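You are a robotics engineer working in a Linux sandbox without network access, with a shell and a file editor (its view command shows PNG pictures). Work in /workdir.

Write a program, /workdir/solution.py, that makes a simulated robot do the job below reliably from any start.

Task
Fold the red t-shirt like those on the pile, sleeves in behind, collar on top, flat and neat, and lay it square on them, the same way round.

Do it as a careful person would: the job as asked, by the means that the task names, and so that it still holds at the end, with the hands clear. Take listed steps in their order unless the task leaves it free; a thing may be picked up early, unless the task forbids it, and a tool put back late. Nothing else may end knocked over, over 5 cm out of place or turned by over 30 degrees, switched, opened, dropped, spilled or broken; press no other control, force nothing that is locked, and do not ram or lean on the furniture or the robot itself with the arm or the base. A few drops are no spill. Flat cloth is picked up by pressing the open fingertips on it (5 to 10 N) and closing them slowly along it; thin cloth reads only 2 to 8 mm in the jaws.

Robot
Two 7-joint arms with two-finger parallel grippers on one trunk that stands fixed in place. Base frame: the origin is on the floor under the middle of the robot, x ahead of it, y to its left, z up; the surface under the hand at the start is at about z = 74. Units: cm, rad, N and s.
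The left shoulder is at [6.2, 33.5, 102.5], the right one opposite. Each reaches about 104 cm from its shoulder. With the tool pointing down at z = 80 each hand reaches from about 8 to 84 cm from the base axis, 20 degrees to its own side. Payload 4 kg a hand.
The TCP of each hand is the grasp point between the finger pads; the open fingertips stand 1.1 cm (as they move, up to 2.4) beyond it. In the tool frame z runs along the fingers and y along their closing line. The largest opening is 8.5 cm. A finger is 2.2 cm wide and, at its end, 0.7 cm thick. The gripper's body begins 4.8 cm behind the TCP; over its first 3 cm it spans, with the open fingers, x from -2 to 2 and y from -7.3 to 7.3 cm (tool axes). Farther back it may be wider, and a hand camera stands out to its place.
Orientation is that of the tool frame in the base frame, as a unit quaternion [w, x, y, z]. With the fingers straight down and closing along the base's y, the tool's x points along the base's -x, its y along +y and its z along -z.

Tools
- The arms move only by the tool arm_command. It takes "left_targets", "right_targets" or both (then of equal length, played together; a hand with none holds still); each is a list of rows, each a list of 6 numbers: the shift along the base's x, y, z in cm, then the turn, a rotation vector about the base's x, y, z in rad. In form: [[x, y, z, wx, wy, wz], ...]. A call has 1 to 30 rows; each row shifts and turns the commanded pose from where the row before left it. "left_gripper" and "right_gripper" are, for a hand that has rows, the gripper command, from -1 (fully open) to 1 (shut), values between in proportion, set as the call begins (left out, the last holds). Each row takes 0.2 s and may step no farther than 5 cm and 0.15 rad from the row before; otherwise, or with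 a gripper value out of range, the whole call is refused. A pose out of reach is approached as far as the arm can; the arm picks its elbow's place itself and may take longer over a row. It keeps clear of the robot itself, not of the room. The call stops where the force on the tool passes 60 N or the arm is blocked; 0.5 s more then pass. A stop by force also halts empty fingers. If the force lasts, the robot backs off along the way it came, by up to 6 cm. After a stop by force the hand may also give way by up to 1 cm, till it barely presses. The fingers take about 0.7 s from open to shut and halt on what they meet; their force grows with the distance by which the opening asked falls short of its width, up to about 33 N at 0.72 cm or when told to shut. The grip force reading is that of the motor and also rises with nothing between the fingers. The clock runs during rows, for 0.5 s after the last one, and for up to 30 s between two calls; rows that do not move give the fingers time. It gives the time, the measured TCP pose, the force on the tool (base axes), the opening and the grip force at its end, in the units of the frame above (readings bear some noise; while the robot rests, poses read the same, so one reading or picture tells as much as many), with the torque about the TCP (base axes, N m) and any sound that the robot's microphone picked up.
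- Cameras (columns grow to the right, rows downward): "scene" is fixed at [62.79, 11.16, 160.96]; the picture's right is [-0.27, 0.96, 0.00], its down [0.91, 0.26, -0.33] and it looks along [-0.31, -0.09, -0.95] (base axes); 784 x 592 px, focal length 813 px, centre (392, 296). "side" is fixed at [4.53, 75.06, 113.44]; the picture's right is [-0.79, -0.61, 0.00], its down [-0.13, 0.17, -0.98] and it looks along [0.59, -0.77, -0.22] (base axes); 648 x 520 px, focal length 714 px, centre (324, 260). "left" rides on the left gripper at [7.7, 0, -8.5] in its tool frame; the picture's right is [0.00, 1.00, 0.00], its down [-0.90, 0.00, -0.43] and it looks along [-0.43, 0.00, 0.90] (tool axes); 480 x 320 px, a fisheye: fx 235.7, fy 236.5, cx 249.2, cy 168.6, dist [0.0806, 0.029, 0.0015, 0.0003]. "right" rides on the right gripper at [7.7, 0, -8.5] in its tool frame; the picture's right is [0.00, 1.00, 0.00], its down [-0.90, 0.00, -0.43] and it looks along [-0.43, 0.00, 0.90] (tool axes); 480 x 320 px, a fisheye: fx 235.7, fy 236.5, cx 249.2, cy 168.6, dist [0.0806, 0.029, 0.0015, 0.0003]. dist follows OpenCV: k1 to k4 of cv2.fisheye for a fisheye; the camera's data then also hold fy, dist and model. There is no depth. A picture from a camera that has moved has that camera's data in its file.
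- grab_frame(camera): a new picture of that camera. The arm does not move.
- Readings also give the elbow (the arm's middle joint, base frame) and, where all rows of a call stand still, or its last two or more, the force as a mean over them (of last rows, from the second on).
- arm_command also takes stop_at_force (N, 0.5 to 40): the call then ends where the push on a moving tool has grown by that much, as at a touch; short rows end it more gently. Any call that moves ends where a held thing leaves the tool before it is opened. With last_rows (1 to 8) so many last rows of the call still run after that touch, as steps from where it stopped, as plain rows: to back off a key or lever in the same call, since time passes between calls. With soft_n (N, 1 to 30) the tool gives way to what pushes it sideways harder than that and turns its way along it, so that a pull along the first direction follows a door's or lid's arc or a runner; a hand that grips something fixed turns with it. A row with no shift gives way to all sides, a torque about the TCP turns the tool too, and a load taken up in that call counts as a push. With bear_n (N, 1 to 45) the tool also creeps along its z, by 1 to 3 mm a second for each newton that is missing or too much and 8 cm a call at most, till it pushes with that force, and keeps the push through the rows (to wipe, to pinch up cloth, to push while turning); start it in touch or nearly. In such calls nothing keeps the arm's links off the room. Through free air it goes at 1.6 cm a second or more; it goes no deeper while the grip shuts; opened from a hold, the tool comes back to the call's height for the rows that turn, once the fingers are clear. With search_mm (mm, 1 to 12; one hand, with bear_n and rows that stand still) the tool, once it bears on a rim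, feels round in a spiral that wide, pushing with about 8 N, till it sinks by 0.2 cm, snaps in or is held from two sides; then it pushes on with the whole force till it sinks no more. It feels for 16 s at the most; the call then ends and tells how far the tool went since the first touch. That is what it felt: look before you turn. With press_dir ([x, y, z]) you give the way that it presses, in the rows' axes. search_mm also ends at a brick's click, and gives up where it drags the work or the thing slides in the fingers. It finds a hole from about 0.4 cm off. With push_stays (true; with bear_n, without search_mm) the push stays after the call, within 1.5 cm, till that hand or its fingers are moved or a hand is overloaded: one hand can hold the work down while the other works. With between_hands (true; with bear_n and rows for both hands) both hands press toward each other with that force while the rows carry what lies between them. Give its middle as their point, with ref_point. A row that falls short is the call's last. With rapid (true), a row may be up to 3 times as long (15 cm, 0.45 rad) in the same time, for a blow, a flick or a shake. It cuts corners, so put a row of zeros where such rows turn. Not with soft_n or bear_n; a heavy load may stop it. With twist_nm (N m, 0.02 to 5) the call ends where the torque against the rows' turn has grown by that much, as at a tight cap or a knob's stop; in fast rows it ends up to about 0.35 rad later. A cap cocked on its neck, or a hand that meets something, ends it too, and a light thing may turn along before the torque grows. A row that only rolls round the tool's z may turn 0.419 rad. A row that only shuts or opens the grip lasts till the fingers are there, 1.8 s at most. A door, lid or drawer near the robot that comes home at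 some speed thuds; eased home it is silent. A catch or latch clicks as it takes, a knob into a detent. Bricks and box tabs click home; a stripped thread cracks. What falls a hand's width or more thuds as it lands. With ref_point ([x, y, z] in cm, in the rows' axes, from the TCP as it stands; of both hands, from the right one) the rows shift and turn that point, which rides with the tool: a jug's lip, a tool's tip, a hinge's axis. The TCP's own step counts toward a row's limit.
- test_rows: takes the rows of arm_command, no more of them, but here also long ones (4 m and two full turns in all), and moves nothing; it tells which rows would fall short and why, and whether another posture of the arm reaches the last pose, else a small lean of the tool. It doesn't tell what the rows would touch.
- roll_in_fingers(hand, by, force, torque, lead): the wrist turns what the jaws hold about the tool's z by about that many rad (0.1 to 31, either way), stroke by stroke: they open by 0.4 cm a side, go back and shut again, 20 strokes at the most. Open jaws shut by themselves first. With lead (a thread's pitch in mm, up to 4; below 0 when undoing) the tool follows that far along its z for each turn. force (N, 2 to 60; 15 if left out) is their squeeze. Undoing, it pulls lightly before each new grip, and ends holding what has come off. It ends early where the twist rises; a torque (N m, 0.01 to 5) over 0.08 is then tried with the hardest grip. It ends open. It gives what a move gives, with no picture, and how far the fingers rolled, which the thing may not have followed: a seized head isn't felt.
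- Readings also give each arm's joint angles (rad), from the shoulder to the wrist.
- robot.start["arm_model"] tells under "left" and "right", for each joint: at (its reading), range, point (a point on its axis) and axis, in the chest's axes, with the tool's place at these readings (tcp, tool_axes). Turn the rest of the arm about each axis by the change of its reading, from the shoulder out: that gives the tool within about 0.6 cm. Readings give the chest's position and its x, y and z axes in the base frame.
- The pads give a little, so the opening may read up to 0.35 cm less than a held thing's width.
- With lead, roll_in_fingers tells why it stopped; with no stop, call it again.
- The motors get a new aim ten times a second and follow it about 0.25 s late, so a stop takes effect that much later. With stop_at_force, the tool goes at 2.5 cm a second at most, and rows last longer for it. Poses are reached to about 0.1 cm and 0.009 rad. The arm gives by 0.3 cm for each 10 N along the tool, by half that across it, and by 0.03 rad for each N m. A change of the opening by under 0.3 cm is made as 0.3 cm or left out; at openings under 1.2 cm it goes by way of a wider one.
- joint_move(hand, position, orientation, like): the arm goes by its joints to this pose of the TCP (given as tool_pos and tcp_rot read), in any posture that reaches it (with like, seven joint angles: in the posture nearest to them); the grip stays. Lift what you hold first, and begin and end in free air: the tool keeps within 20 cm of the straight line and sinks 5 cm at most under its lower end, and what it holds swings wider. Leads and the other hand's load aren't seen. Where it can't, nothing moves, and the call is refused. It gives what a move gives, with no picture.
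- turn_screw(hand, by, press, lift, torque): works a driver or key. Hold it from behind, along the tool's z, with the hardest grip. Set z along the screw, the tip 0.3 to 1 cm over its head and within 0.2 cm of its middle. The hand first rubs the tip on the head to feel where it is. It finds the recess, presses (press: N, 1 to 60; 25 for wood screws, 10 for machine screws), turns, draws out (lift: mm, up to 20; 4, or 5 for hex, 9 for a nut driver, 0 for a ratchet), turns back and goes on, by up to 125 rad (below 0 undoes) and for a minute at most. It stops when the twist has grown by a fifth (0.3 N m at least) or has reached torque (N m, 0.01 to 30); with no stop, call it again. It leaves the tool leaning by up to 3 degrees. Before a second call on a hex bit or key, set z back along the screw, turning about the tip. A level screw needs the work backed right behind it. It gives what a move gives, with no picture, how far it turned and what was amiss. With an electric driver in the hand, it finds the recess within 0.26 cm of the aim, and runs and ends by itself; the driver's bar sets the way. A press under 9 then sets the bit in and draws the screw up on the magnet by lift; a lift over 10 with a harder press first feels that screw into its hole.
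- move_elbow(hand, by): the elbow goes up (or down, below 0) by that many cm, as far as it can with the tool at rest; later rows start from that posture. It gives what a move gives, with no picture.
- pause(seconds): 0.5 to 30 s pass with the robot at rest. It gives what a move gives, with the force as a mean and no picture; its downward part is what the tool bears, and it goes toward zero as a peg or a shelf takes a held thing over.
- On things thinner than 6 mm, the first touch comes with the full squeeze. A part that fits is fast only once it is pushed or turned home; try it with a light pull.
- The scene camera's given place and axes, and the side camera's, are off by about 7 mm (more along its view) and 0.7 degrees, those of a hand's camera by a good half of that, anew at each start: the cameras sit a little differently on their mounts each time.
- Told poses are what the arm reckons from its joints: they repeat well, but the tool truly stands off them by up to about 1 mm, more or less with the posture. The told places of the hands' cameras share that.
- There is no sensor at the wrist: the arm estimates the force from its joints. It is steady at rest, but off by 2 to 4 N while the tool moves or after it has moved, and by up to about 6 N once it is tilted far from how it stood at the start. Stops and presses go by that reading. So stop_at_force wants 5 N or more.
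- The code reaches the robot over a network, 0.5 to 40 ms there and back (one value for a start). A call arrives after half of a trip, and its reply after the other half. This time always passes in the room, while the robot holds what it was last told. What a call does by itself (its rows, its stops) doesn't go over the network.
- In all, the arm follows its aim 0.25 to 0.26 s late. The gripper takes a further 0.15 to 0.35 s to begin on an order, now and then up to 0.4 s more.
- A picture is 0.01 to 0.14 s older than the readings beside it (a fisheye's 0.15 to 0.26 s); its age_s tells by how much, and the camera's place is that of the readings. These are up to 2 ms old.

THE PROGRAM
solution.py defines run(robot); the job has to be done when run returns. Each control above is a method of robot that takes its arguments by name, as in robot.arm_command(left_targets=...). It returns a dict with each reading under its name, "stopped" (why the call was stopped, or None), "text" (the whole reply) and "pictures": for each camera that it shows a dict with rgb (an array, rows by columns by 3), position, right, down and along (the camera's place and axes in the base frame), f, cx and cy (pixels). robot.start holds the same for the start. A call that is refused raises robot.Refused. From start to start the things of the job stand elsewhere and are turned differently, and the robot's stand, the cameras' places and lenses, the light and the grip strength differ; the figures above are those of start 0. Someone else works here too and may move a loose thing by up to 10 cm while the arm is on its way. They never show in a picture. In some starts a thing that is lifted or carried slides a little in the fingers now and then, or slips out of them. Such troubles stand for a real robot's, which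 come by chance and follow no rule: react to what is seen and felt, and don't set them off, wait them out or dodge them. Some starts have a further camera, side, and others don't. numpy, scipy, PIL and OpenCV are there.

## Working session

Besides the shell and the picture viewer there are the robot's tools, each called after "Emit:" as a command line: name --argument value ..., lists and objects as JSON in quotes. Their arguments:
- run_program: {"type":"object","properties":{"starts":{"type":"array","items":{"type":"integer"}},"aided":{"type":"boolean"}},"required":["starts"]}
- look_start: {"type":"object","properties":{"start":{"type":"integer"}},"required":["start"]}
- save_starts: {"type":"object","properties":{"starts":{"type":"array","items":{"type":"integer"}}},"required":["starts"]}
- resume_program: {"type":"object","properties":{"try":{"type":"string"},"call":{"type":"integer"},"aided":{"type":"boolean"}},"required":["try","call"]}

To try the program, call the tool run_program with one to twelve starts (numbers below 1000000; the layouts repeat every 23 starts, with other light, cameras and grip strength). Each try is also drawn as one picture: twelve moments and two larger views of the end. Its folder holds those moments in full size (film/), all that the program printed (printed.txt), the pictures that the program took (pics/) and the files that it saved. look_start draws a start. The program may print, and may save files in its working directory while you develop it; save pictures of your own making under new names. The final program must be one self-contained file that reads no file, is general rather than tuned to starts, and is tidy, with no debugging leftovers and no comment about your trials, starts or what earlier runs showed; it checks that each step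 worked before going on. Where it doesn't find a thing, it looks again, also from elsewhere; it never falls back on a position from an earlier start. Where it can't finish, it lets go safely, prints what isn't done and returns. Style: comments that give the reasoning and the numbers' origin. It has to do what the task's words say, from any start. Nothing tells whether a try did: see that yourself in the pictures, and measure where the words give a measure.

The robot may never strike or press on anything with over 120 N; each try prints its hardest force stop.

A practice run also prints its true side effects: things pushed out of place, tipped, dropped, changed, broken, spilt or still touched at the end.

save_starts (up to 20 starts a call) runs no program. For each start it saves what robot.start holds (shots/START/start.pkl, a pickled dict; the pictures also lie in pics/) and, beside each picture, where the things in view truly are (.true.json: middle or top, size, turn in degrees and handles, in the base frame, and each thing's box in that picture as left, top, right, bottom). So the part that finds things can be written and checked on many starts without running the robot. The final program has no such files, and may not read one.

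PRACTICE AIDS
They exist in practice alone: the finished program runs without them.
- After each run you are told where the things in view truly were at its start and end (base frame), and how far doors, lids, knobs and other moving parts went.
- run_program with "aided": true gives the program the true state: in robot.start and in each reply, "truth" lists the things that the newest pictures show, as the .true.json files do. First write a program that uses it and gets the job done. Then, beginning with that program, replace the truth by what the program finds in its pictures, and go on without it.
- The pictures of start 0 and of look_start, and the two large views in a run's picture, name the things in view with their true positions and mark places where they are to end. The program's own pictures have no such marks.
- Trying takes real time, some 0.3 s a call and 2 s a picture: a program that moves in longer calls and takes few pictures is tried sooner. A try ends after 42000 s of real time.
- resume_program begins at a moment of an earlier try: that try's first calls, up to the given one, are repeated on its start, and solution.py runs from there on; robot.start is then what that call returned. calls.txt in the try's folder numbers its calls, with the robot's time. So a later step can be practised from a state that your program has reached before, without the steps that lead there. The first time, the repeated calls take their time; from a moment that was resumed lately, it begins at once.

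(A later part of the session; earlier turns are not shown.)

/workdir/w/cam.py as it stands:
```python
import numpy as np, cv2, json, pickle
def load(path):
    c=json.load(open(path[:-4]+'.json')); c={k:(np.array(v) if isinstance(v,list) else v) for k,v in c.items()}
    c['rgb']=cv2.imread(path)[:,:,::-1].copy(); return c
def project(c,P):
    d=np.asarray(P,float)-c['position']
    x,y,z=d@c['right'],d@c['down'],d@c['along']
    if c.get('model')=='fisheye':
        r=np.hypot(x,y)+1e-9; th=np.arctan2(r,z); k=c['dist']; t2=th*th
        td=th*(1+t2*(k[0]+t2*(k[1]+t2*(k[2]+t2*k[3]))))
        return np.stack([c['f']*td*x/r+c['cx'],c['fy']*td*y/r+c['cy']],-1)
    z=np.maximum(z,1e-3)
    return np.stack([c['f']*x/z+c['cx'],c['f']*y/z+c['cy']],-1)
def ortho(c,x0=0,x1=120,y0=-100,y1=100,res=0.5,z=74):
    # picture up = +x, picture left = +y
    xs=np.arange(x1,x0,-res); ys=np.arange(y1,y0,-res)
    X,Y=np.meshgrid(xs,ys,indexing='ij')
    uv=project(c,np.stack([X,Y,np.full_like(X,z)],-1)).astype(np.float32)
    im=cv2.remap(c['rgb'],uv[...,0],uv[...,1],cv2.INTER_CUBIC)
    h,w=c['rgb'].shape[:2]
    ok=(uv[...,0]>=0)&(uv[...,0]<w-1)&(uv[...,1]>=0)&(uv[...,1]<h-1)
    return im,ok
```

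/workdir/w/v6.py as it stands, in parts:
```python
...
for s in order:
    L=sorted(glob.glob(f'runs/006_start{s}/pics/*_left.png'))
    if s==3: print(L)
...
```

View /workdir/w/s.png

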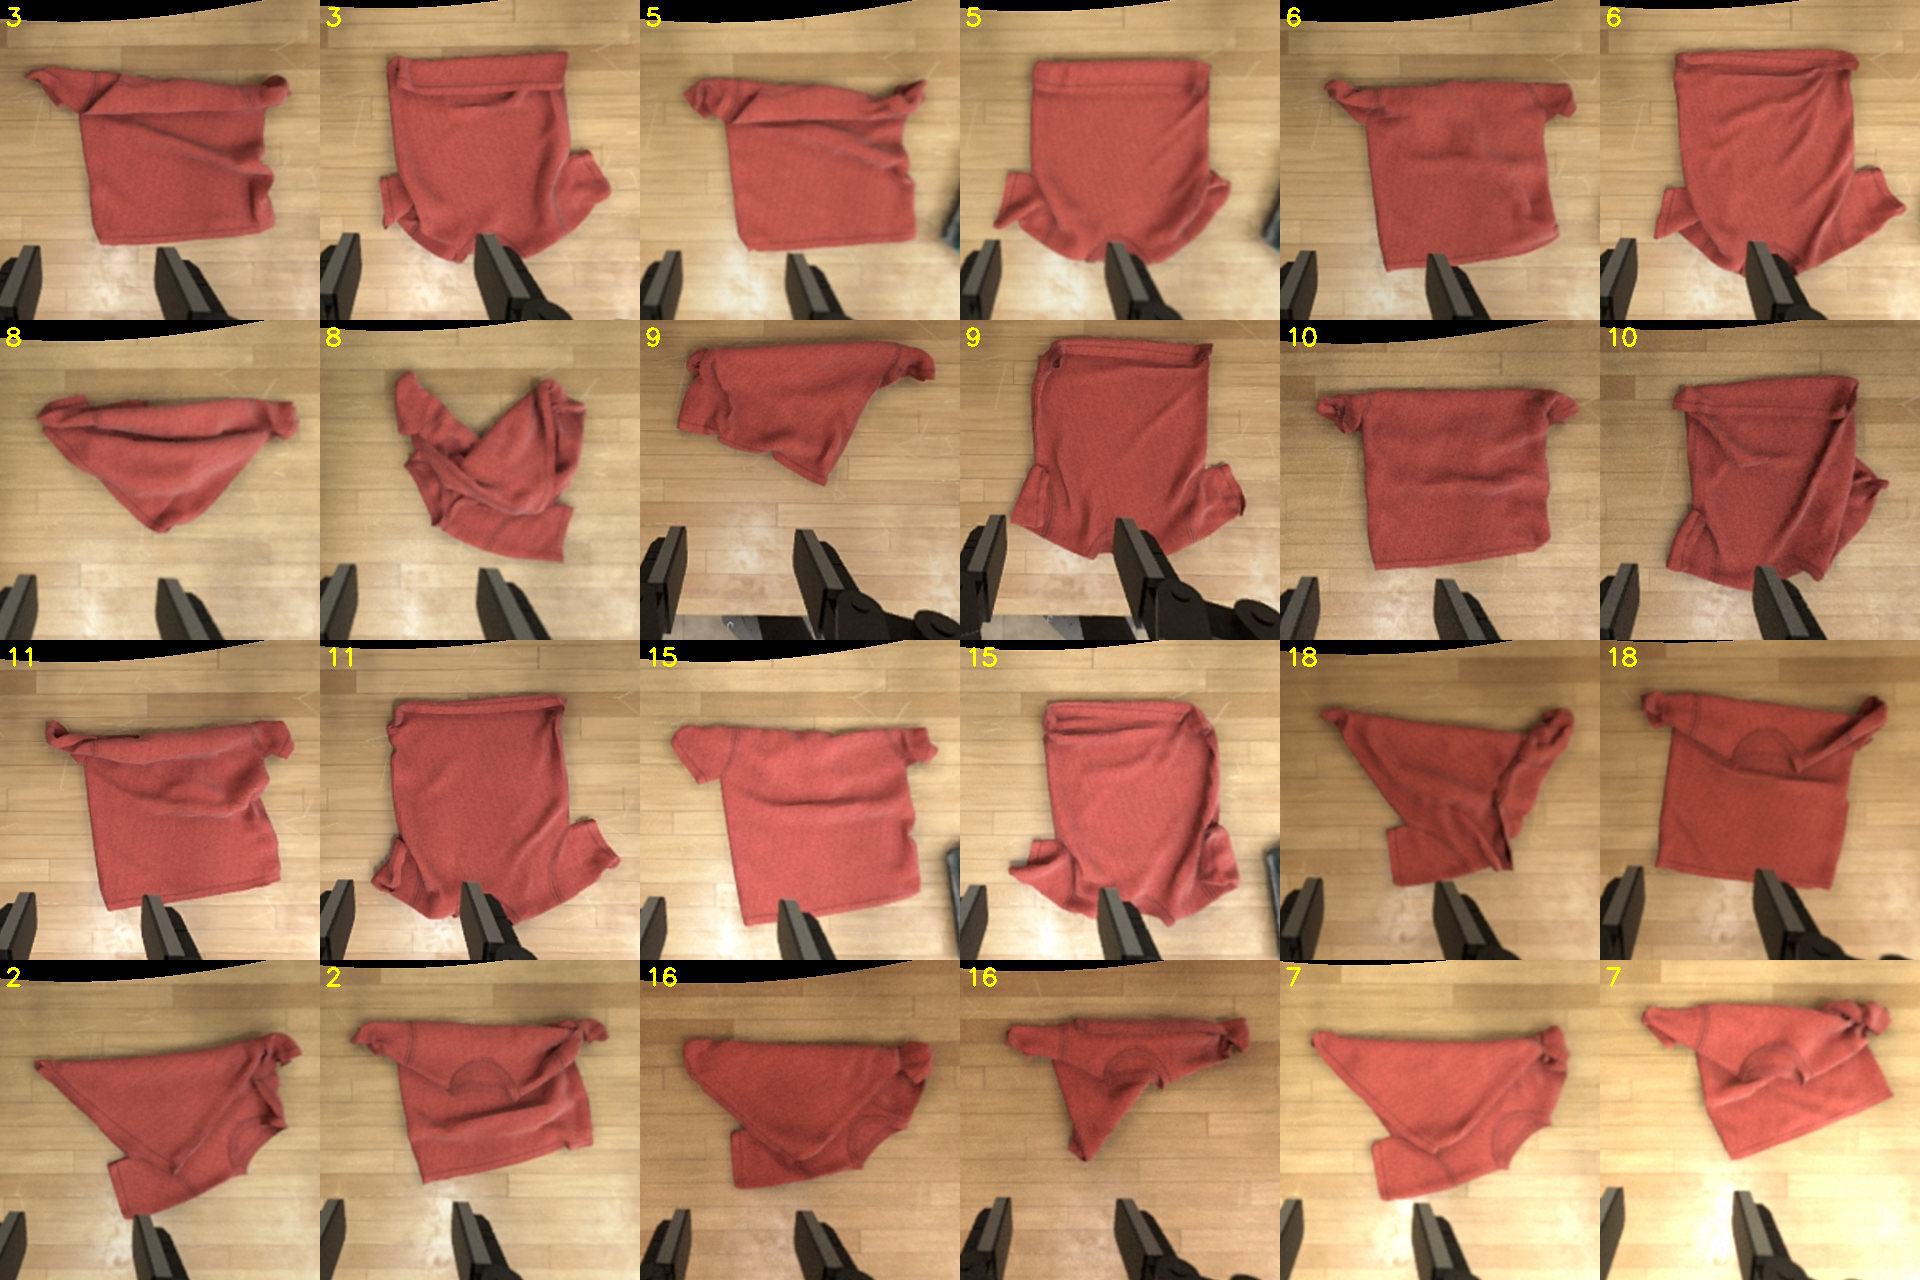

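```bash
cd /workdir; cat > w/v6b.py <<'E'
from cam import *
import glob
order=[3,5,6,8,9,10,11,15,18,2,16,7]
ims=[]
for s in order:
    f=sorted(glob.glob(f'runs/006_start{s}/pics/*_left.png'))[1]
    c=load(f); im,ok=ortho(c,38,70,-20,32,0.13,74.5); im[~ok]=0; im=im[:246,:400,::-1].copy()
    t=[l for l in open(f'runs/006_start{s}/printed.txt') if 'truth' in l][1]
    import re
    v=np.array(re.findall(r'-?\d+\.?\d*',t[t.index('[['):]),float)[:15].reshape(5,3)
    for n,p in zip(['h1','h2','s1','s2','n'],v):
        q=(int((32-p[1])/.13),int((70-p[0])/.13)); cv2.circle(im,q,2,(0,255,255),-1); cv2.putText(im,n,q,0,0.4,(0,255,255),1)
    cv2.putText(im,str(s),(5,25),0,0.8,(0,255,255),2); ims.append(im)
A=np.vstack([np.hstack(ims[i*4:i*4+4]) for i in range(3)])
ims=[]
for s,k in ((11,-1),(6,-1),(7,-3)):
    f=sorted(glob.glob(f'runs/006_start{s}/pics/*_scene.png'))[k]
    c=load(f); im,ok=ortho(c,32,85,-18,35.3,0.1,74.5); im[~ok]=0; ims.append(im[:530,:533,::-1])
B=np.hstack(ims); B=np.pad(B,((0,0),(0,1600-B.shape[1]),(0,0)))
cv2.imwrite('w/s.png',np.vstack([A,B]))
E
python3 w/v6b.py
```

```text
(no output)
```

View /workdir/w/s.png

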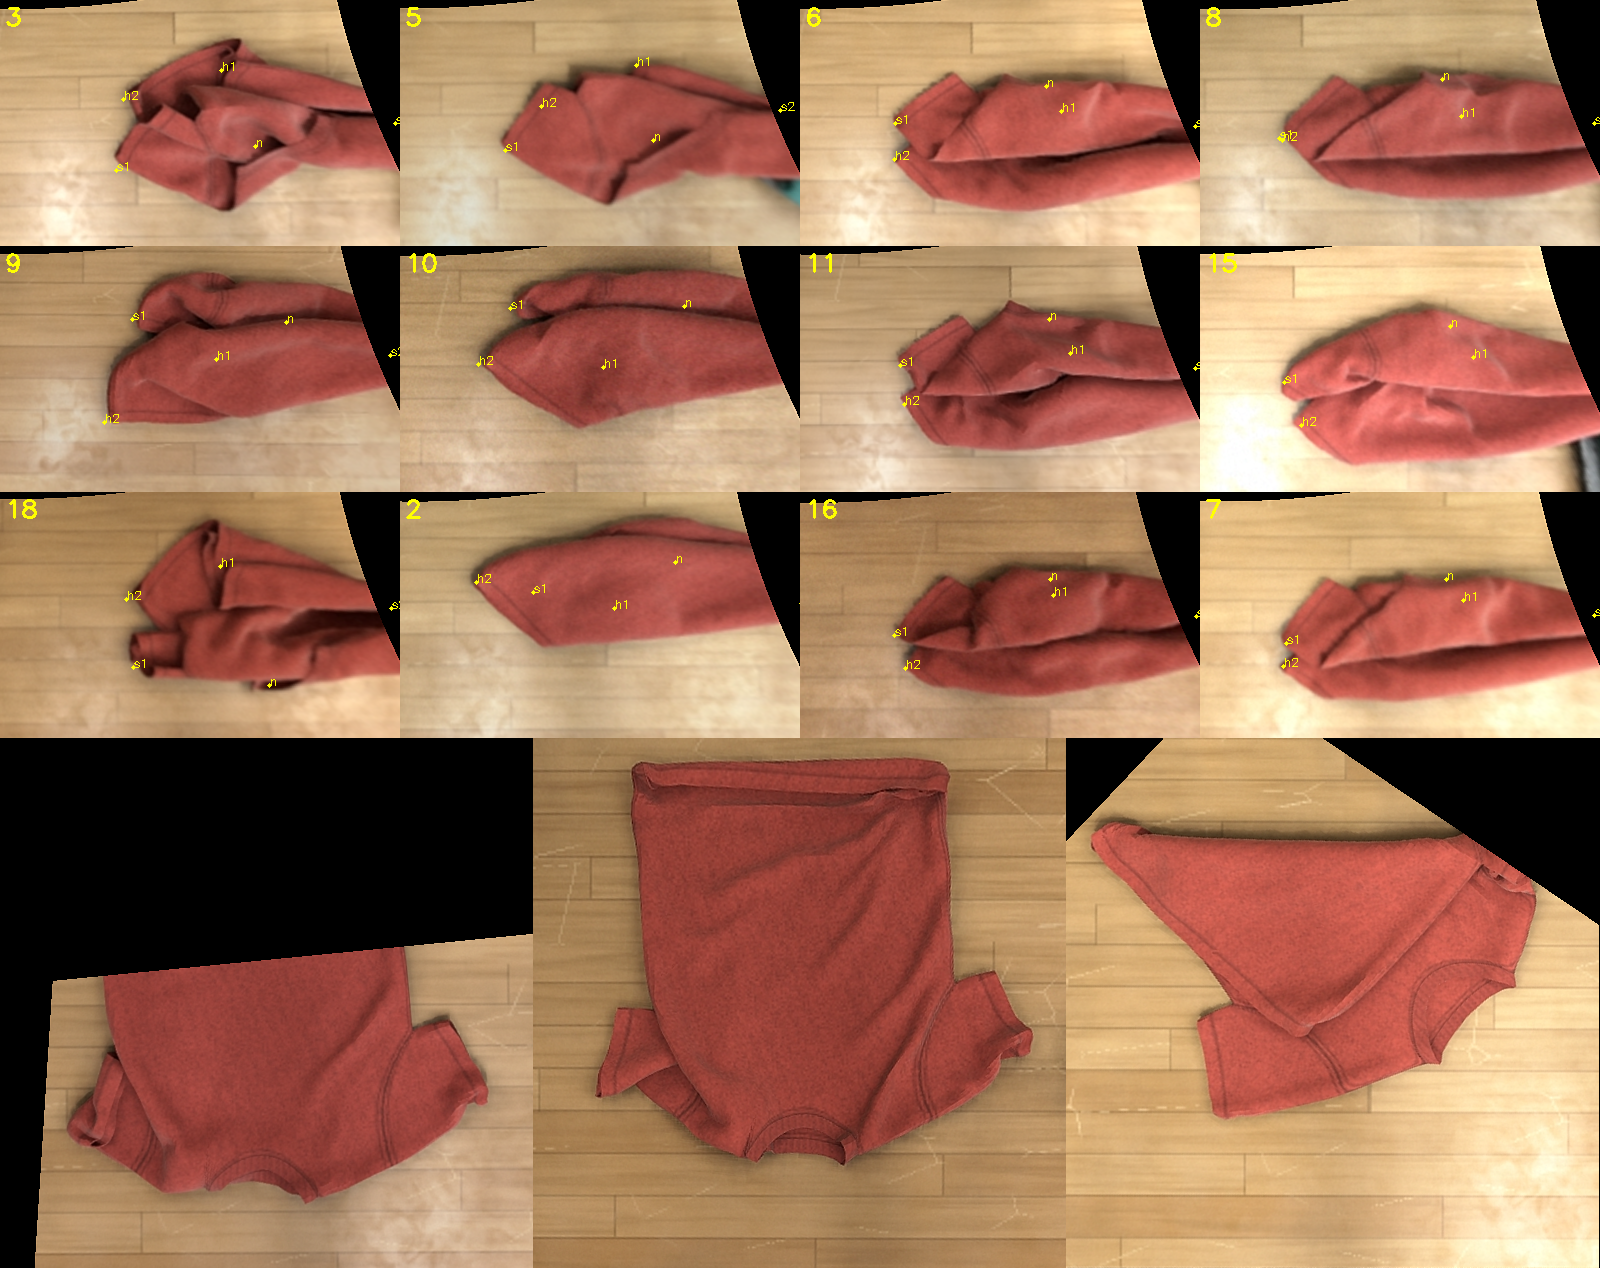

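Emit:
save_starts --starts '[26,49,72,95,118,141,164,187,210,233,256]'

```text
shots/26: start.pkl, pics/000_scene.true.json, pics/000_right.true.json, pics/000_left.true.json, pics/000_side.true.json
shots/49: start.pkl, pics/000_scene.true.json, pics/000_right.true.json, pics/000_left.true.json, pics/000_side.true.json
shots/72: start.pkl, pics/000_scene.true.json, pics/000_right.true.json, pics/000_left.true.json, pics/000_side.true.json
shots/95: start.pkl, pics/000_scene.true.json, pics/000_right.true.json, pics/000_left.true.json, pics/000_side.true.json
shots/118: start.pkl, pics/000_scene.true.json, pics/000_right.true.json, pics/000_left.true.json, pics/000_side.true.json
shots/141: start.pkl, pics/000_scene.true.json, pics/000_right.true.json, pics/000_left.true.json, pics/000_side.true.json
shots/164: start.pkl, pics/000_scene.true.json, pics/000_right.true.json, pics/000_left.true.json, pics/000_side.true.json
shots/187: start.pkl, pics/000_scene.true.json, pics/000_right.true.json, pics/000_left.true.json, pics/000_side.true.json
shots/210: start.pkl, pics/000_scene.true.json, pics/000_right.true.json, pics/000_left.true.json, pics/000_side.true.json
shots/233: start.pkl, pics/000_scene.true.json, pics/000_right.true.json, pics/000_left.true.json, pics/000_side.true.json
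shots/256: start.pkl, pics/000_scene.true.json, pics/000_right.true.json, pics/000_left.true.json, pics/000_side.true.json
```

```bash
cd /workdir; python3 -c "
import pickle
for s in [3,26,49,72,95,118,141,164,187,210,233,256]:
    d=pickle.load(open(f'shots/{s}/start.pkl','rb')); print(s,list(d['pictures']),d['pictures']['scene']['position'],d['pictures']['scene']['f'],d['left_tool_pos'],d['right_tool_pos'])
"; cat > w/red.py <<'E'
from cam import *
import glob
ims=[]
for s in range(0,23):
    d=pickle.load(open(f'shots/{s}/start.pkl','rb'))
    out=[]
    for cam in ('scene','right','left'):
        im=cv2.GaussianBlur(d['pictures'][cam]['rgb'],(0,0),1).astype(np.float32)+4
        a=np.log(im[...,0]/im[...,1]); b=np.log(im[...,1]/im[...,2]); f=a-b
        red=(f>0.4)&(im[...,0]>50); wood=(a>0.1)&(b>0.2)&(f<0.3)&(im[...,0]>80); teal=a<-0.3
        q=lambda m,v: np.percentile(v[m],[5,50,95]).round(2) if m.sum()>50 else None
        out.append(f'red f{q(red,f)} wood f{q(wood,f)} b{q(wood,b)} teal a{q(teal,a)}')
    if s%3==2: print(s,out[0],'|',out[1])
E
python3 w/red.py
```

```text
3 ['scene', 'right', 'left', 'side'] [ 20.1   14.92 160.46] 813.3 [47.36, 26.69, 103.52] [42.96, -16.25, 108.42]
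26 ['scene', 'right', 'left', 'side'] [ 35.39   0.57 162.14] 813.3 [50.68, 19.58, 104.08] [43.36, -15.26, 110.49]
49 ['scene', 'right', 'left', 'side'] [ 14.83  12.5  160.33] 813.3 [47.59, 26.32, 106.59] [50.62, -19.91, 105.14]
72 ['scene', 'right', 'left', 'side'] [ 17.15  11.11 163.64] 813.3 [50.12, 29.43, 105.5] [49.85, -21.72, 104.19]
95 ['scene', 'right', 'left', 'side'] [ 47.08   2.87 167.1 ] 813.3 [53.84, 32.16, 100.14] [41.91, -18.92, 108.14]
118 ['scene', 'right', 'left', 'side'] [ 27.24  17.53 160.84] 813.3 [48.46, 24.61, 100.34] [51.78, -16.4, 103.48]
141 ['scene', 'right', 'left', 'side'] [ 26.46   5.98 158.04] 813.3 [42.92, 16.49, 108.78] [43.9, -13.64, 108.47]
164 ['scene', 'right', 'left', 'side'] [ 31.84   1.08 162.17] 813.3 [40.04, 22.61, 109.21] [51.95, -15.92, 102.91]
187 ['scene', 'right', 'left', 'side'] [ 39.23   6.65 165.66] 813.3 [49.07, 23.35, 106.45] [49.09, -23.35, 104.05]
210 ['scene', 'right', 'left', 'side'] [ 28.59   5.99 162.38] 813.3 [41.26, 20.24, 109.72] [50.6, -19.84, 101.75]
233 ['scene', 'right', 'left', 'side'] [ 29.06   2.37 162.29] 813.3 [41.85, 19.0, 108.72] [49.82, -21.7, 105.21]
256 ['scene', 'right', 'left', 'side'] [ 16.05   3.43 157.05] 813.3 [50.03, 21.13, 101.89] [42.15, -18.34, 106.63]
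2 red f[0.56 0.7  0.77] wood f[-0.1  -0.03  0.02] b[0.21 0.34 0.45] teal a[-0.42 -0.39 -0.35] | red f[0.49 0.63 0.7 ] wood f[-0.16 -0.13 -0.07] b[0.25 0.34 0.39] teal a[-0.53 -0.45 -0.35]
5 red f[0.5  0.65 0.7 ] wood f[-0.18 -0.15 -0.08] b[0.23 0.38 0.43] teal a[-0.54 -0.5  -0.44] | red f[0.5  0.62 0.69] wood f[-0.17 -0.14 -0.07] b[0.25 0.35 0.41] teal a[-0.55 -0.5  -0.44]
8 red f[0.49 0.63 0.68] wood f[-0.2  -0.17 -0.12] b[0.29 0.37 0.41] teal a[-0.59 -0.55 -0.49] | red f[0.47 0.63 0.68] wood f[-0.17 -0.14 -0.07] b[0.25 0.35 0.4 ] teal a[-0.56 -0.51 -0.44]
11 red f[0.54 0.69 0.76] wood f[-0.13 -0.07 -0.03] b[0.21 0.27 0.36] teal a[-0.56 -0.52 -0.46] | red f[0.54 0.68 0.73] wood f[-0.14 -0.11 -0.05] b[0.26 0.34 0.4 ] teal a[-0.54 -0.49 -0.39]
14 red f[0.49 0.63 0.7 ] wood f[-0.18 -0.13 -0.07] b[0.21 0.34 0.43] teal a[-0.56 -0.51 -0.46] | red f[0.48 0.61 0.66] wood f[-0.21 -0.18 -0.11] b[0.24 0.41 0.46] teal a[-0.53 -0.48 -0.39]
17 red f[0.5  0.65 0.72] wood f[-0.18 -0.14 -0.1 ] b[0.3  0.37 0.42] teal a[-0.56 -0.52 -0.44] | red f[0.51 0.63 0.69] wood f[-0.17 -0.15 -0.07] b[0.22 0.32 0.36] teal a[-0.61 -0.56 -0.47]
20 red f[0.54 0.68 0.76] wood f[-0.14 -0.1  -0.05] b[0.22 0.3  0.35] teal aNone | red f[0.51 0.69 0.75] wood f[-0.1  -0.08 -0.01] b[0.23 0.32 0.37] teal a[-0.5  -0.47 -0.39]
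```

```bash
cd /workdir; ls; ls w; ls runs; cat w/lib0.py; cat w/build.sh
```

```text
pics
runs
shots
solution.py
start0
w
build.sh
cam.py
e2.py
e3.py
lib0.py
m_scene0.png
m_scene1.png
mock.py
mont.py
o1.png
o1.py
ps.log
red.py
s.png
sheet.py
v6.py
v6b.py
z1.png
z1.py
003_start0
004_start0
004_start21
004_start5
004_start6
005_start0
005_start21
005_start5
005_start6
006_start10
006_start11
006_start15
006_start16
006_start18
006_start2
006_start3
006_start5
006_start6
006_start7
006_start8
006_start9
import time, json, numpy as np, cv2
from scipy.spatial.transform import Rotation as Rot
UP=np.array([0,0,1.0])
SH={'left':np.array([6.2,33.4,102.5]),'right':np.array([6.2,-33.4,102.5])}
SIDE={'left':1,'right':-1}
TIP=2.4; ZT=74.0
def unit(a): return np.array([np.cos(a),np.sin(a)])
def ang(v): return np.arctan2(v[1],v[0])
def wrap(a): return (a+np.pi)%(2*np.pi)-np.pi
def norm(v): return np.asarray(v)/np.linalg.norm(v)
def frame(p):
    c,s=unit(p[3]); M=np.array([[c,s,0],[s,-c,0],[0,0,-1.0]])
    return Rot.from_rotvec([p[5],-p[4],0]).as_matrix()@M
def azim(hand,p): return ang(np.asarray(p)[:2]-SH[hand][:2])
def tip_len(w): return np.interp(w,[0,2,4,6,8.5],[2.4,2.35,2.17,1.85,1.1])
def cmd(w): return float(np.clip(1-2*w/8.5,-1,1))
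def reach(hand,p,lim=70.5):
    z=frame(p)[:,2]; d=np.array(p[:3])-33.35*z-SH[hand]; L=np.linalg.norm(d)
    if not 27<L<lim: return False
    a=np.arccos((L*L+31.45**2-42.1**2)/(2*L*31.45)); u=d/L; v=norm(UP-u*u[2])
    fore=u*np.cos(a)-v*np.sin(a)
    return fore@z>np.cos(1.9)
def air(hand,xy,z,head,least=0.0):
    for t in np.arange(least,1.7,0.04):
        p=np.r_[xy[:2],z,head,t*unit(azim(hand,xy))]
        if reach(hand,p,69): return p
    print('NO REACH',hand,xy,z); return np.r_[xy[:2],z,head,1.2*unit(azim(hand,xy))]
def near_head(hand,xy,head):
    az=azim(hand,xy); return az+(head-az+np.pi/2)%np.pi-np.pi/2
def ground(hand,xy,head,w,dz=0.0):
    head=near_head(hand,xy,head); az=azim(hand,xy)
    for k in (0,0.25,0.5,0.75,1):
        hd=head+(az-head)*k
        for t in np.arange(0,0.8,0.04):
            p=np.r_[xy[:2]-1.1*np.cos(t)*min(1,t*4)*-unit(hd)*0.5,ZT+dz+1.1*np.sin(t)-(TIP-tip_len(w))*np.cos(t),hd,t*unit(hd)]
            if reach(hand,p,71) and reach(hand,p+[0,0,6,0,0,0],72.5): return p
    print('NO GROUND',hand,xy); return p
def up(p,dz): return p+np.array([0,0,dz,0,0,0])
class R:
    def __init__(s,robot):
        s.robot=robot; s.r=robot.start; s.t0=time.time(); s.head={}; s.aim={}
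        for h in SH:
            s.head[h]=azim(h,s.r[h+'_tool_pos'])-SIDE[h]*s.r[h+'_joint angles'][6]
            s.aim[h]=s.pose(h)
    def pose(s,h):
        q=s.r[h+'_tcp_rot']; M=Rot.from_quat(q[1:]+q[:1]).as_matrix(); z=M[:,2]
        t=np.arccos(np.clip(-z[2],-1,1)); lean=z[:2]/max(np.linalg.norm(z[:2]),1e-9)*t
        x=Rot.from_rotvec([-lean[1],lean[0],0]).as_matrix()@M[:,0]
        a=s.head[h]+wrap(ang(x)-s.head[h]); s.head[h]=a
        return np.r_[np.array(s.r[h+'_tool_pos'])+TIP*z,a,lean]
    def move(s,paths,grip=None,step=4.8,turn=0.14,wait=0,hold=0,tag='',**kw):
        rows={h:[[0.0]*6]*wait for h in paths}; prev={h:s.aim[h] for h in paths}
        for k in range(len(next(iter(paths.values())))):
            n=1
            while True:
                new={}
                for h in paths:
                    P=[prev[h]+(paths[h][k]-prev[h])*i/n for i in range(n+1)]; F=[frame(p) for p in P]
                    T=[p[:3]-TIP*f[:,2] for p,f in zip(P,F)]
                    new[h]=np.array([np.r_[T[i+1]-T[i],Rot.from_matrix(F[i+1]@F[i].T).as_rotvec()] for i in range(n)])
                over=max(max(np.linalg.norm(r[:,:3],axis=1).max()/step,np.linalg.norm(r[:,3:],axis=1).max()/turn) for r in new.values())
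                if over<=1: break
                n=max(n+1,int(n*over))
            for h in paths: rows[h]=rows[h]+new[h].tolist(); prev[h]=np.array(paths[h][k],float)
        for h in paths: rows[h]=rows[h]+[[0.0]*6]*hold
        n=len(next(iter(rows.values())))
        for i in range(0,n,30):
            a={h+'_targets':rows[h][i:i+30] for h in paths}
            for h,g in (grip or {}).items(): a[h+'_gripper']=cmd(g)
            s.call(tag,**a,**kw)
            if s.r['stopped'] or 'out of reach' in s.r['text']: break
        for h in paths:
            s.head[h]=prev[h][3]; m=s.pose(h)
            s.aim[h]=prev[h] if np.linalg.norm(m[:3]-prev[h][:3])<1 and np.abs(m[3:]-prev[h][3:]).max()<0.06 and not s.r['stopped'] and 'out of reach' not in s.r['text'] and 'bear_n' not in kw else m
    def still(s,hands,n,grip=None,tag='',**kw):
        s.move({h:[s.aim[h]] for h in hands},grip=grip,wait=n-1,tag=tag,**kw)
    def call(s,tag,**a):
        t=time.time(); t1=s.r['time']; s.r=s.robot.arm_command(**a); r=s.r
        hs=[h for h in SH if h+'_targets' in a]
        print(f"[{tag}] t={r['time']} dt={r['time']-t1:.1f} rows={len(a[hs[0]+'_targets'])} real={time.time()-t:.0f}",r['stopped'] or '',*[f"{h[0].upper()} {r[h+'_tool_pos']} F{r[h+'_force']} w={r[h+'_gripper_width']} g={r[h+'_gripper_force']}" for h in hs],flush=True)
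        for l in r['text'].split('\n'):
            if not any(l.startswith(x) for x in ('time','left_','right_','chest','left joints','right joints')): print('    ',l)
    def pic(s,*cams):
        out=[]
        for c in cams:
            r=s.robot.grab_frame(camera=c); out.append(r['pictures'][c])
            for t in r.get('truth',[]):
                if t['name'].startswith('red'): s.truth=t
        if hasattr(s,'truth'): print('   truth',cams,s.truth['own_corners'],s.truth['neck'],s.truth['lies_open'],s.truth['centre'],flush=True)
        return out
#!/bin/bash
# build.sh minutes files...
m=$1; shift
cat "$@" > /workdir/solution.py
cat >> /workdir/solution.py <<F

_run=run
class _Late(BaseException): pass
def run(robot):
    print('wall',time.strftime('%T'))
    f=robot.arm_command
    def g(**a):
        if time.time()>$(( $(date +%s) + m*60 )): raise _Late()
        return f(**a)
    robot.arm_command=g
    try: _run(robot)
    except _Late: print('LATE')
    print('wall',time.strftime('%T'))
F
```

```bash
cd /workdir; cat w/e3.py; cat w/cam.py; cat w/mock.py; cat w/sheet.py
```

```text
def run(robot):
    s=R(robot); L,Rr='left','right'
    t=[x for x in robot.start['truth'] if x['name'].startswith('red')][0]; s.truth=t
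    a=complex(*t['own_corners'][3][:2]); b=complex(*t['neck'][:2])
    a0=58.7-0.7j; b0=55.7+19j; k=(b-a)/(b0-a0); k/=abs(k)
    T=lambda z:a+(z-a0)*k
    key=round(t['centre'][0],1)
    V={51.0:0,59.5:1,56.3:2,49.0:3,63.3:4,41.0:5,56.4:6,59.9:7,62.3:8,62.7:9,48.8:10,62.1:11}[key]
    W=(4.5,3.0)[V%2]; across=(V//2)%2; second=('s','s','h')[V//4]
    x0=max(36,{4:43,7:33,8:37,9:36,11:39}.get(V,33))
    print('variant',V,'W',W,'across',across,'second',second)
    def pinch(g,tag):
        s.move({h:[up(p,7)] for h,p in g.items()},grip={h:W for h in g},tag=tag+' over')
        s.move({h:[up(p,2),p] for h,p in g.items()},tag=tag+' down')
        s.move({h:[up(p,0.1),up(p,0.25),up(p,0.25),up(p,0.25),up(p,4)] for h,p in g.items()},grip={h:0 for h in g},wait=2,tag=tag+' pinch')
        s.pic(*g)
    def look(c):
        s.move({L:[air(L,c+[0,14],108,0,0.3)],Rr:[air(Rr,c+[0,-14],108,0,0.3)]},tag='look'); s.pic(L,Rr)
        s.move({L:[air(L,[42,48],105,0)],Rr:[air(Rr,[42,-35],105,0)]},tag='clear'); s.pic('scene','side')
    def let_go():
        s.move({h:[up(s.aim[h],0.5),up(s.aim[h],9)] for h in SH},grip={h:5 for h in SH},wait=3,tag='let go')
    p=T(60.0-1.0j); p=np.array([p.real,p.imag]); out=-1.2+np.angle(k)
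    g=ground(Rr,p,out+across*np.pi/2,W,0.1)
    s.move({Rr:[air(Rr,[45,-15],102,g[3])],L:[air(L,[45,45],102,0)]},grip={Rr:W},tag='turn')
    pinch({Rr:g},'first')
    hd=g[3]
    s.move({Rr:[air(Rr,p,96,hd),air(Rr,[55,24],121,0.5),air(Rr,[55,-12],84,0.3),air(Rr,[55,-19],84,0.3)],L:[air(L,[45,50],102,0)]*3+[air(L,[52,30],102,0)]},tag='lay1')
    s.pic(L,Rr,'scene','side')
    c=np.array(s.truth['own_corners'])[:,:2]; tip=c[2 if second=='s' else 1]
    d=norm(s.aim[Rr][:2]-tip); p=tip+1.8*d
    g=ground(L,p,ang(d)+across*np.pi/2,W,0.1)
    pinch({L:g},'second')
    D=np.linalg.norm(s.aim[Rr][:3]-g[:3]); print('D',D); D=min(max(D,38),41)
    yc=10
    def both(x,z,D): return {L:air(L,[x,yc+D/2],z,0),Rr:air(Rr,[x,yc-D/2],z,0)}
    def path(*a): return {h:[x[h] for x in a] for h in SH}
    s.move(path(both(50,95,D-3),both(x0+2,114,D)),tag='hang2')
    s.pic(L,Rr,'scene','side')
    s.move(path(both(x0+30,80,D),both(x0+36,75.5,D)),tag='lay2')
    let_go(); look(np.array([x0+18,yc]))
    c=np.array(s.truth['own_corners'])[:,:2]; n=np.array(s.truth['neck'])[:2]
    if second=='s':
        A,B=(c[0],c[1]) if c[0][1]>c[1][1] else (c[1],c[0]); e=norm(A-B); inw=norm(n-(A+B)/2)
        pa,pb=A-1.8*e+1.8*inw,B+1.8*e+1.8*inw; hd=ang(inw)+across*np.pi/2; D=max(np.linalg.norm(pa-pb),23)
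    else:
        A,B=(c[2],c[3]) if c[2][1]>c[3][1] else (c[3],c[2]); m=np.array(s.truth['centre'])[:2]
        pa,pb=A+1.8*norm(m-A),B+1.8*norm(m-B); hd=0; D=39
    pinch({L:ground(L,pa,hd,W,0.1),Rr:ground(Rr,pb,hd,W,0.1)},'third')
    print('D',D,np.linalg.norm(A-B))
    s.move(path(both(48,95,D-1),both(x0+2,116,D)),tag='hang3')
    s.pic(L,Rr,'scene','side')
    s.move(path(both(x0+32,80,D),both(x0+39,75.5,D)),tag='lay3')
    let_go(); look(np.array([x0+20,yc]))
import numpy as np, cv2, json, pickle
def load(path):
    c=json.load(open(path[:-4]+'.json')); c={k:(np.array(v) if isinstance(v,list) else v) for k,v in c.items()}
    c['rgb']=cv2.imread(path)[:,:,::-1].copy(); return c
def project(c,P):
    d=np.asarray(P,float)-c['position']
    x,y,z=d@c['right'],d@c['down'],d@c['along']
    if c.get('model')=='fisheye':
        r=np.hypot(x,y)+1e-9; th=np.arctan2(r,z); k=c['dist']; t2=th*th
        td=th*(1+t2*(k[0]+t2*(k[1]+t2*(k[2]+t2*k[3]))))
        return np.stack([c['f']*td*x/r+c['cx'],c['fy']*td*y/r+c['cy']],-1)
    z=np.maximum(z,1e-3)
    return np.stack([c['f']*x/z+c['cx'],c['f']*y/z+c['cy']],-1)
def ortho(c,x0=0,x1=120,y0=-100,y1=100,res=0.5,z=74):
    # picture up = +x, picture left = +y
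    xs=np.arange(x1,x0,-res); ys=np.arange(y1,y0,-res)
    X,Y=np.meshgrid(xs,ys,indexing='ij')
    uv=project(c,np.stack([X,Y,np.full_like(X,z)],-1)).astype(np.float32)
    im=cv2.remap(c['rgb'],uv[...,0],uv[...,1],cv2.INTER_CUBIC)
    h,w=c['rgb'].shape[:2]
    ok=(uv[...,0]>=0)&(uv[...,0]<w-1)&(uv[...,1]>=0)&(uv[...,1]<h-1)
    return im,ok
"""kinematics-free stand-in for catching plain coding errors"""
import pickle,json,sys,numpy as np,runpy
from scipy.spatial.transform import Rotation as Rot
class Robot:
    class Refused(Exception): pass
    def __init__(s,n):
        s.start=pickle.load(open(f'/workdir/shots/{n}/start.pkl','rb')); s.start['truth']=json.load(open(f'/workdir/shots/{n}/pics/000_scene.true.json'))['things']
        s.r=dict(s.start); s.r['text']='time'
    def arm_command(s,**a):
        r=dict(s.r)
        for h in ('left','right'):
            rows=a.get(h+'_targets')
            if rows is None: continue
            assert 1<=len(rows)<=30; json.dumps(rows)
            p=np.array(r[h+'_tool_pos']); q=r[h+'_tcp_rot']; M=Rot.from_quat(q[1:]+q[:1]); k=3 if a.get('rapid') else 1
            for w in rows:
                assert np.linalg.norm(w[:3])<=5*k and np.linalg.norm(w[3:])<=.15*k
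                p=p+w[:3]; M=Rot.from_rotvec(w[3:])*M
            q=M.as_quat().tolist(); r[h+'_tool_pos']=p.round(2).tolist(); r[h+'_tcp_rot']=q[3:]+q[:3]; n=len(rows)
        r['time']=round(r['time']+.5+.2*n,1); s.r=r; return r
    def grab_frame(s,camera): return {'pictures':s.start['pictures'],'truth':s.start['truth']}
if __name__=='__main__':
    for n in sys.argv[1:]: runpy.run_path('/workdir/solution.py')['run'](Robot(int(n)))
import sys,glob,cv2,numpy as np,os
# sheet.py out cols w h files...
out,cols,w,h=sys.argv[1],int(sys.argv[2]),int(sys.argv[3]),int(sys.argv[4])
ims=[]
for f in sys.argv[5:]:
    im=cv2.imread(f); k=min(w/im.shape[1],h/im.shape[0]); im=cv2.resize(im,None,fx=k,fy=k,interpolation=cv2.INTER_AREA if k<1 else cv2.INTER_CUBIC)
    o=np.zeros((h,w,3),np.uint8); o[:im.shape[0],:im.shape[1]]=im[:h,:w]
    p=f.split('/'); cv2.putText(o,(p[1] if len(p)>2 else '')+' '+p[-1][:-4],(3,14),0,0.45,(0,255,255),1); ims.append(o)
while len(ims)%cols: ims.append(0*ims[0])
cv2.imwrite(out,np.vstack([np.hstack(ims[i:i+cols]) for i in range(0,len(ims),cols)]))
```

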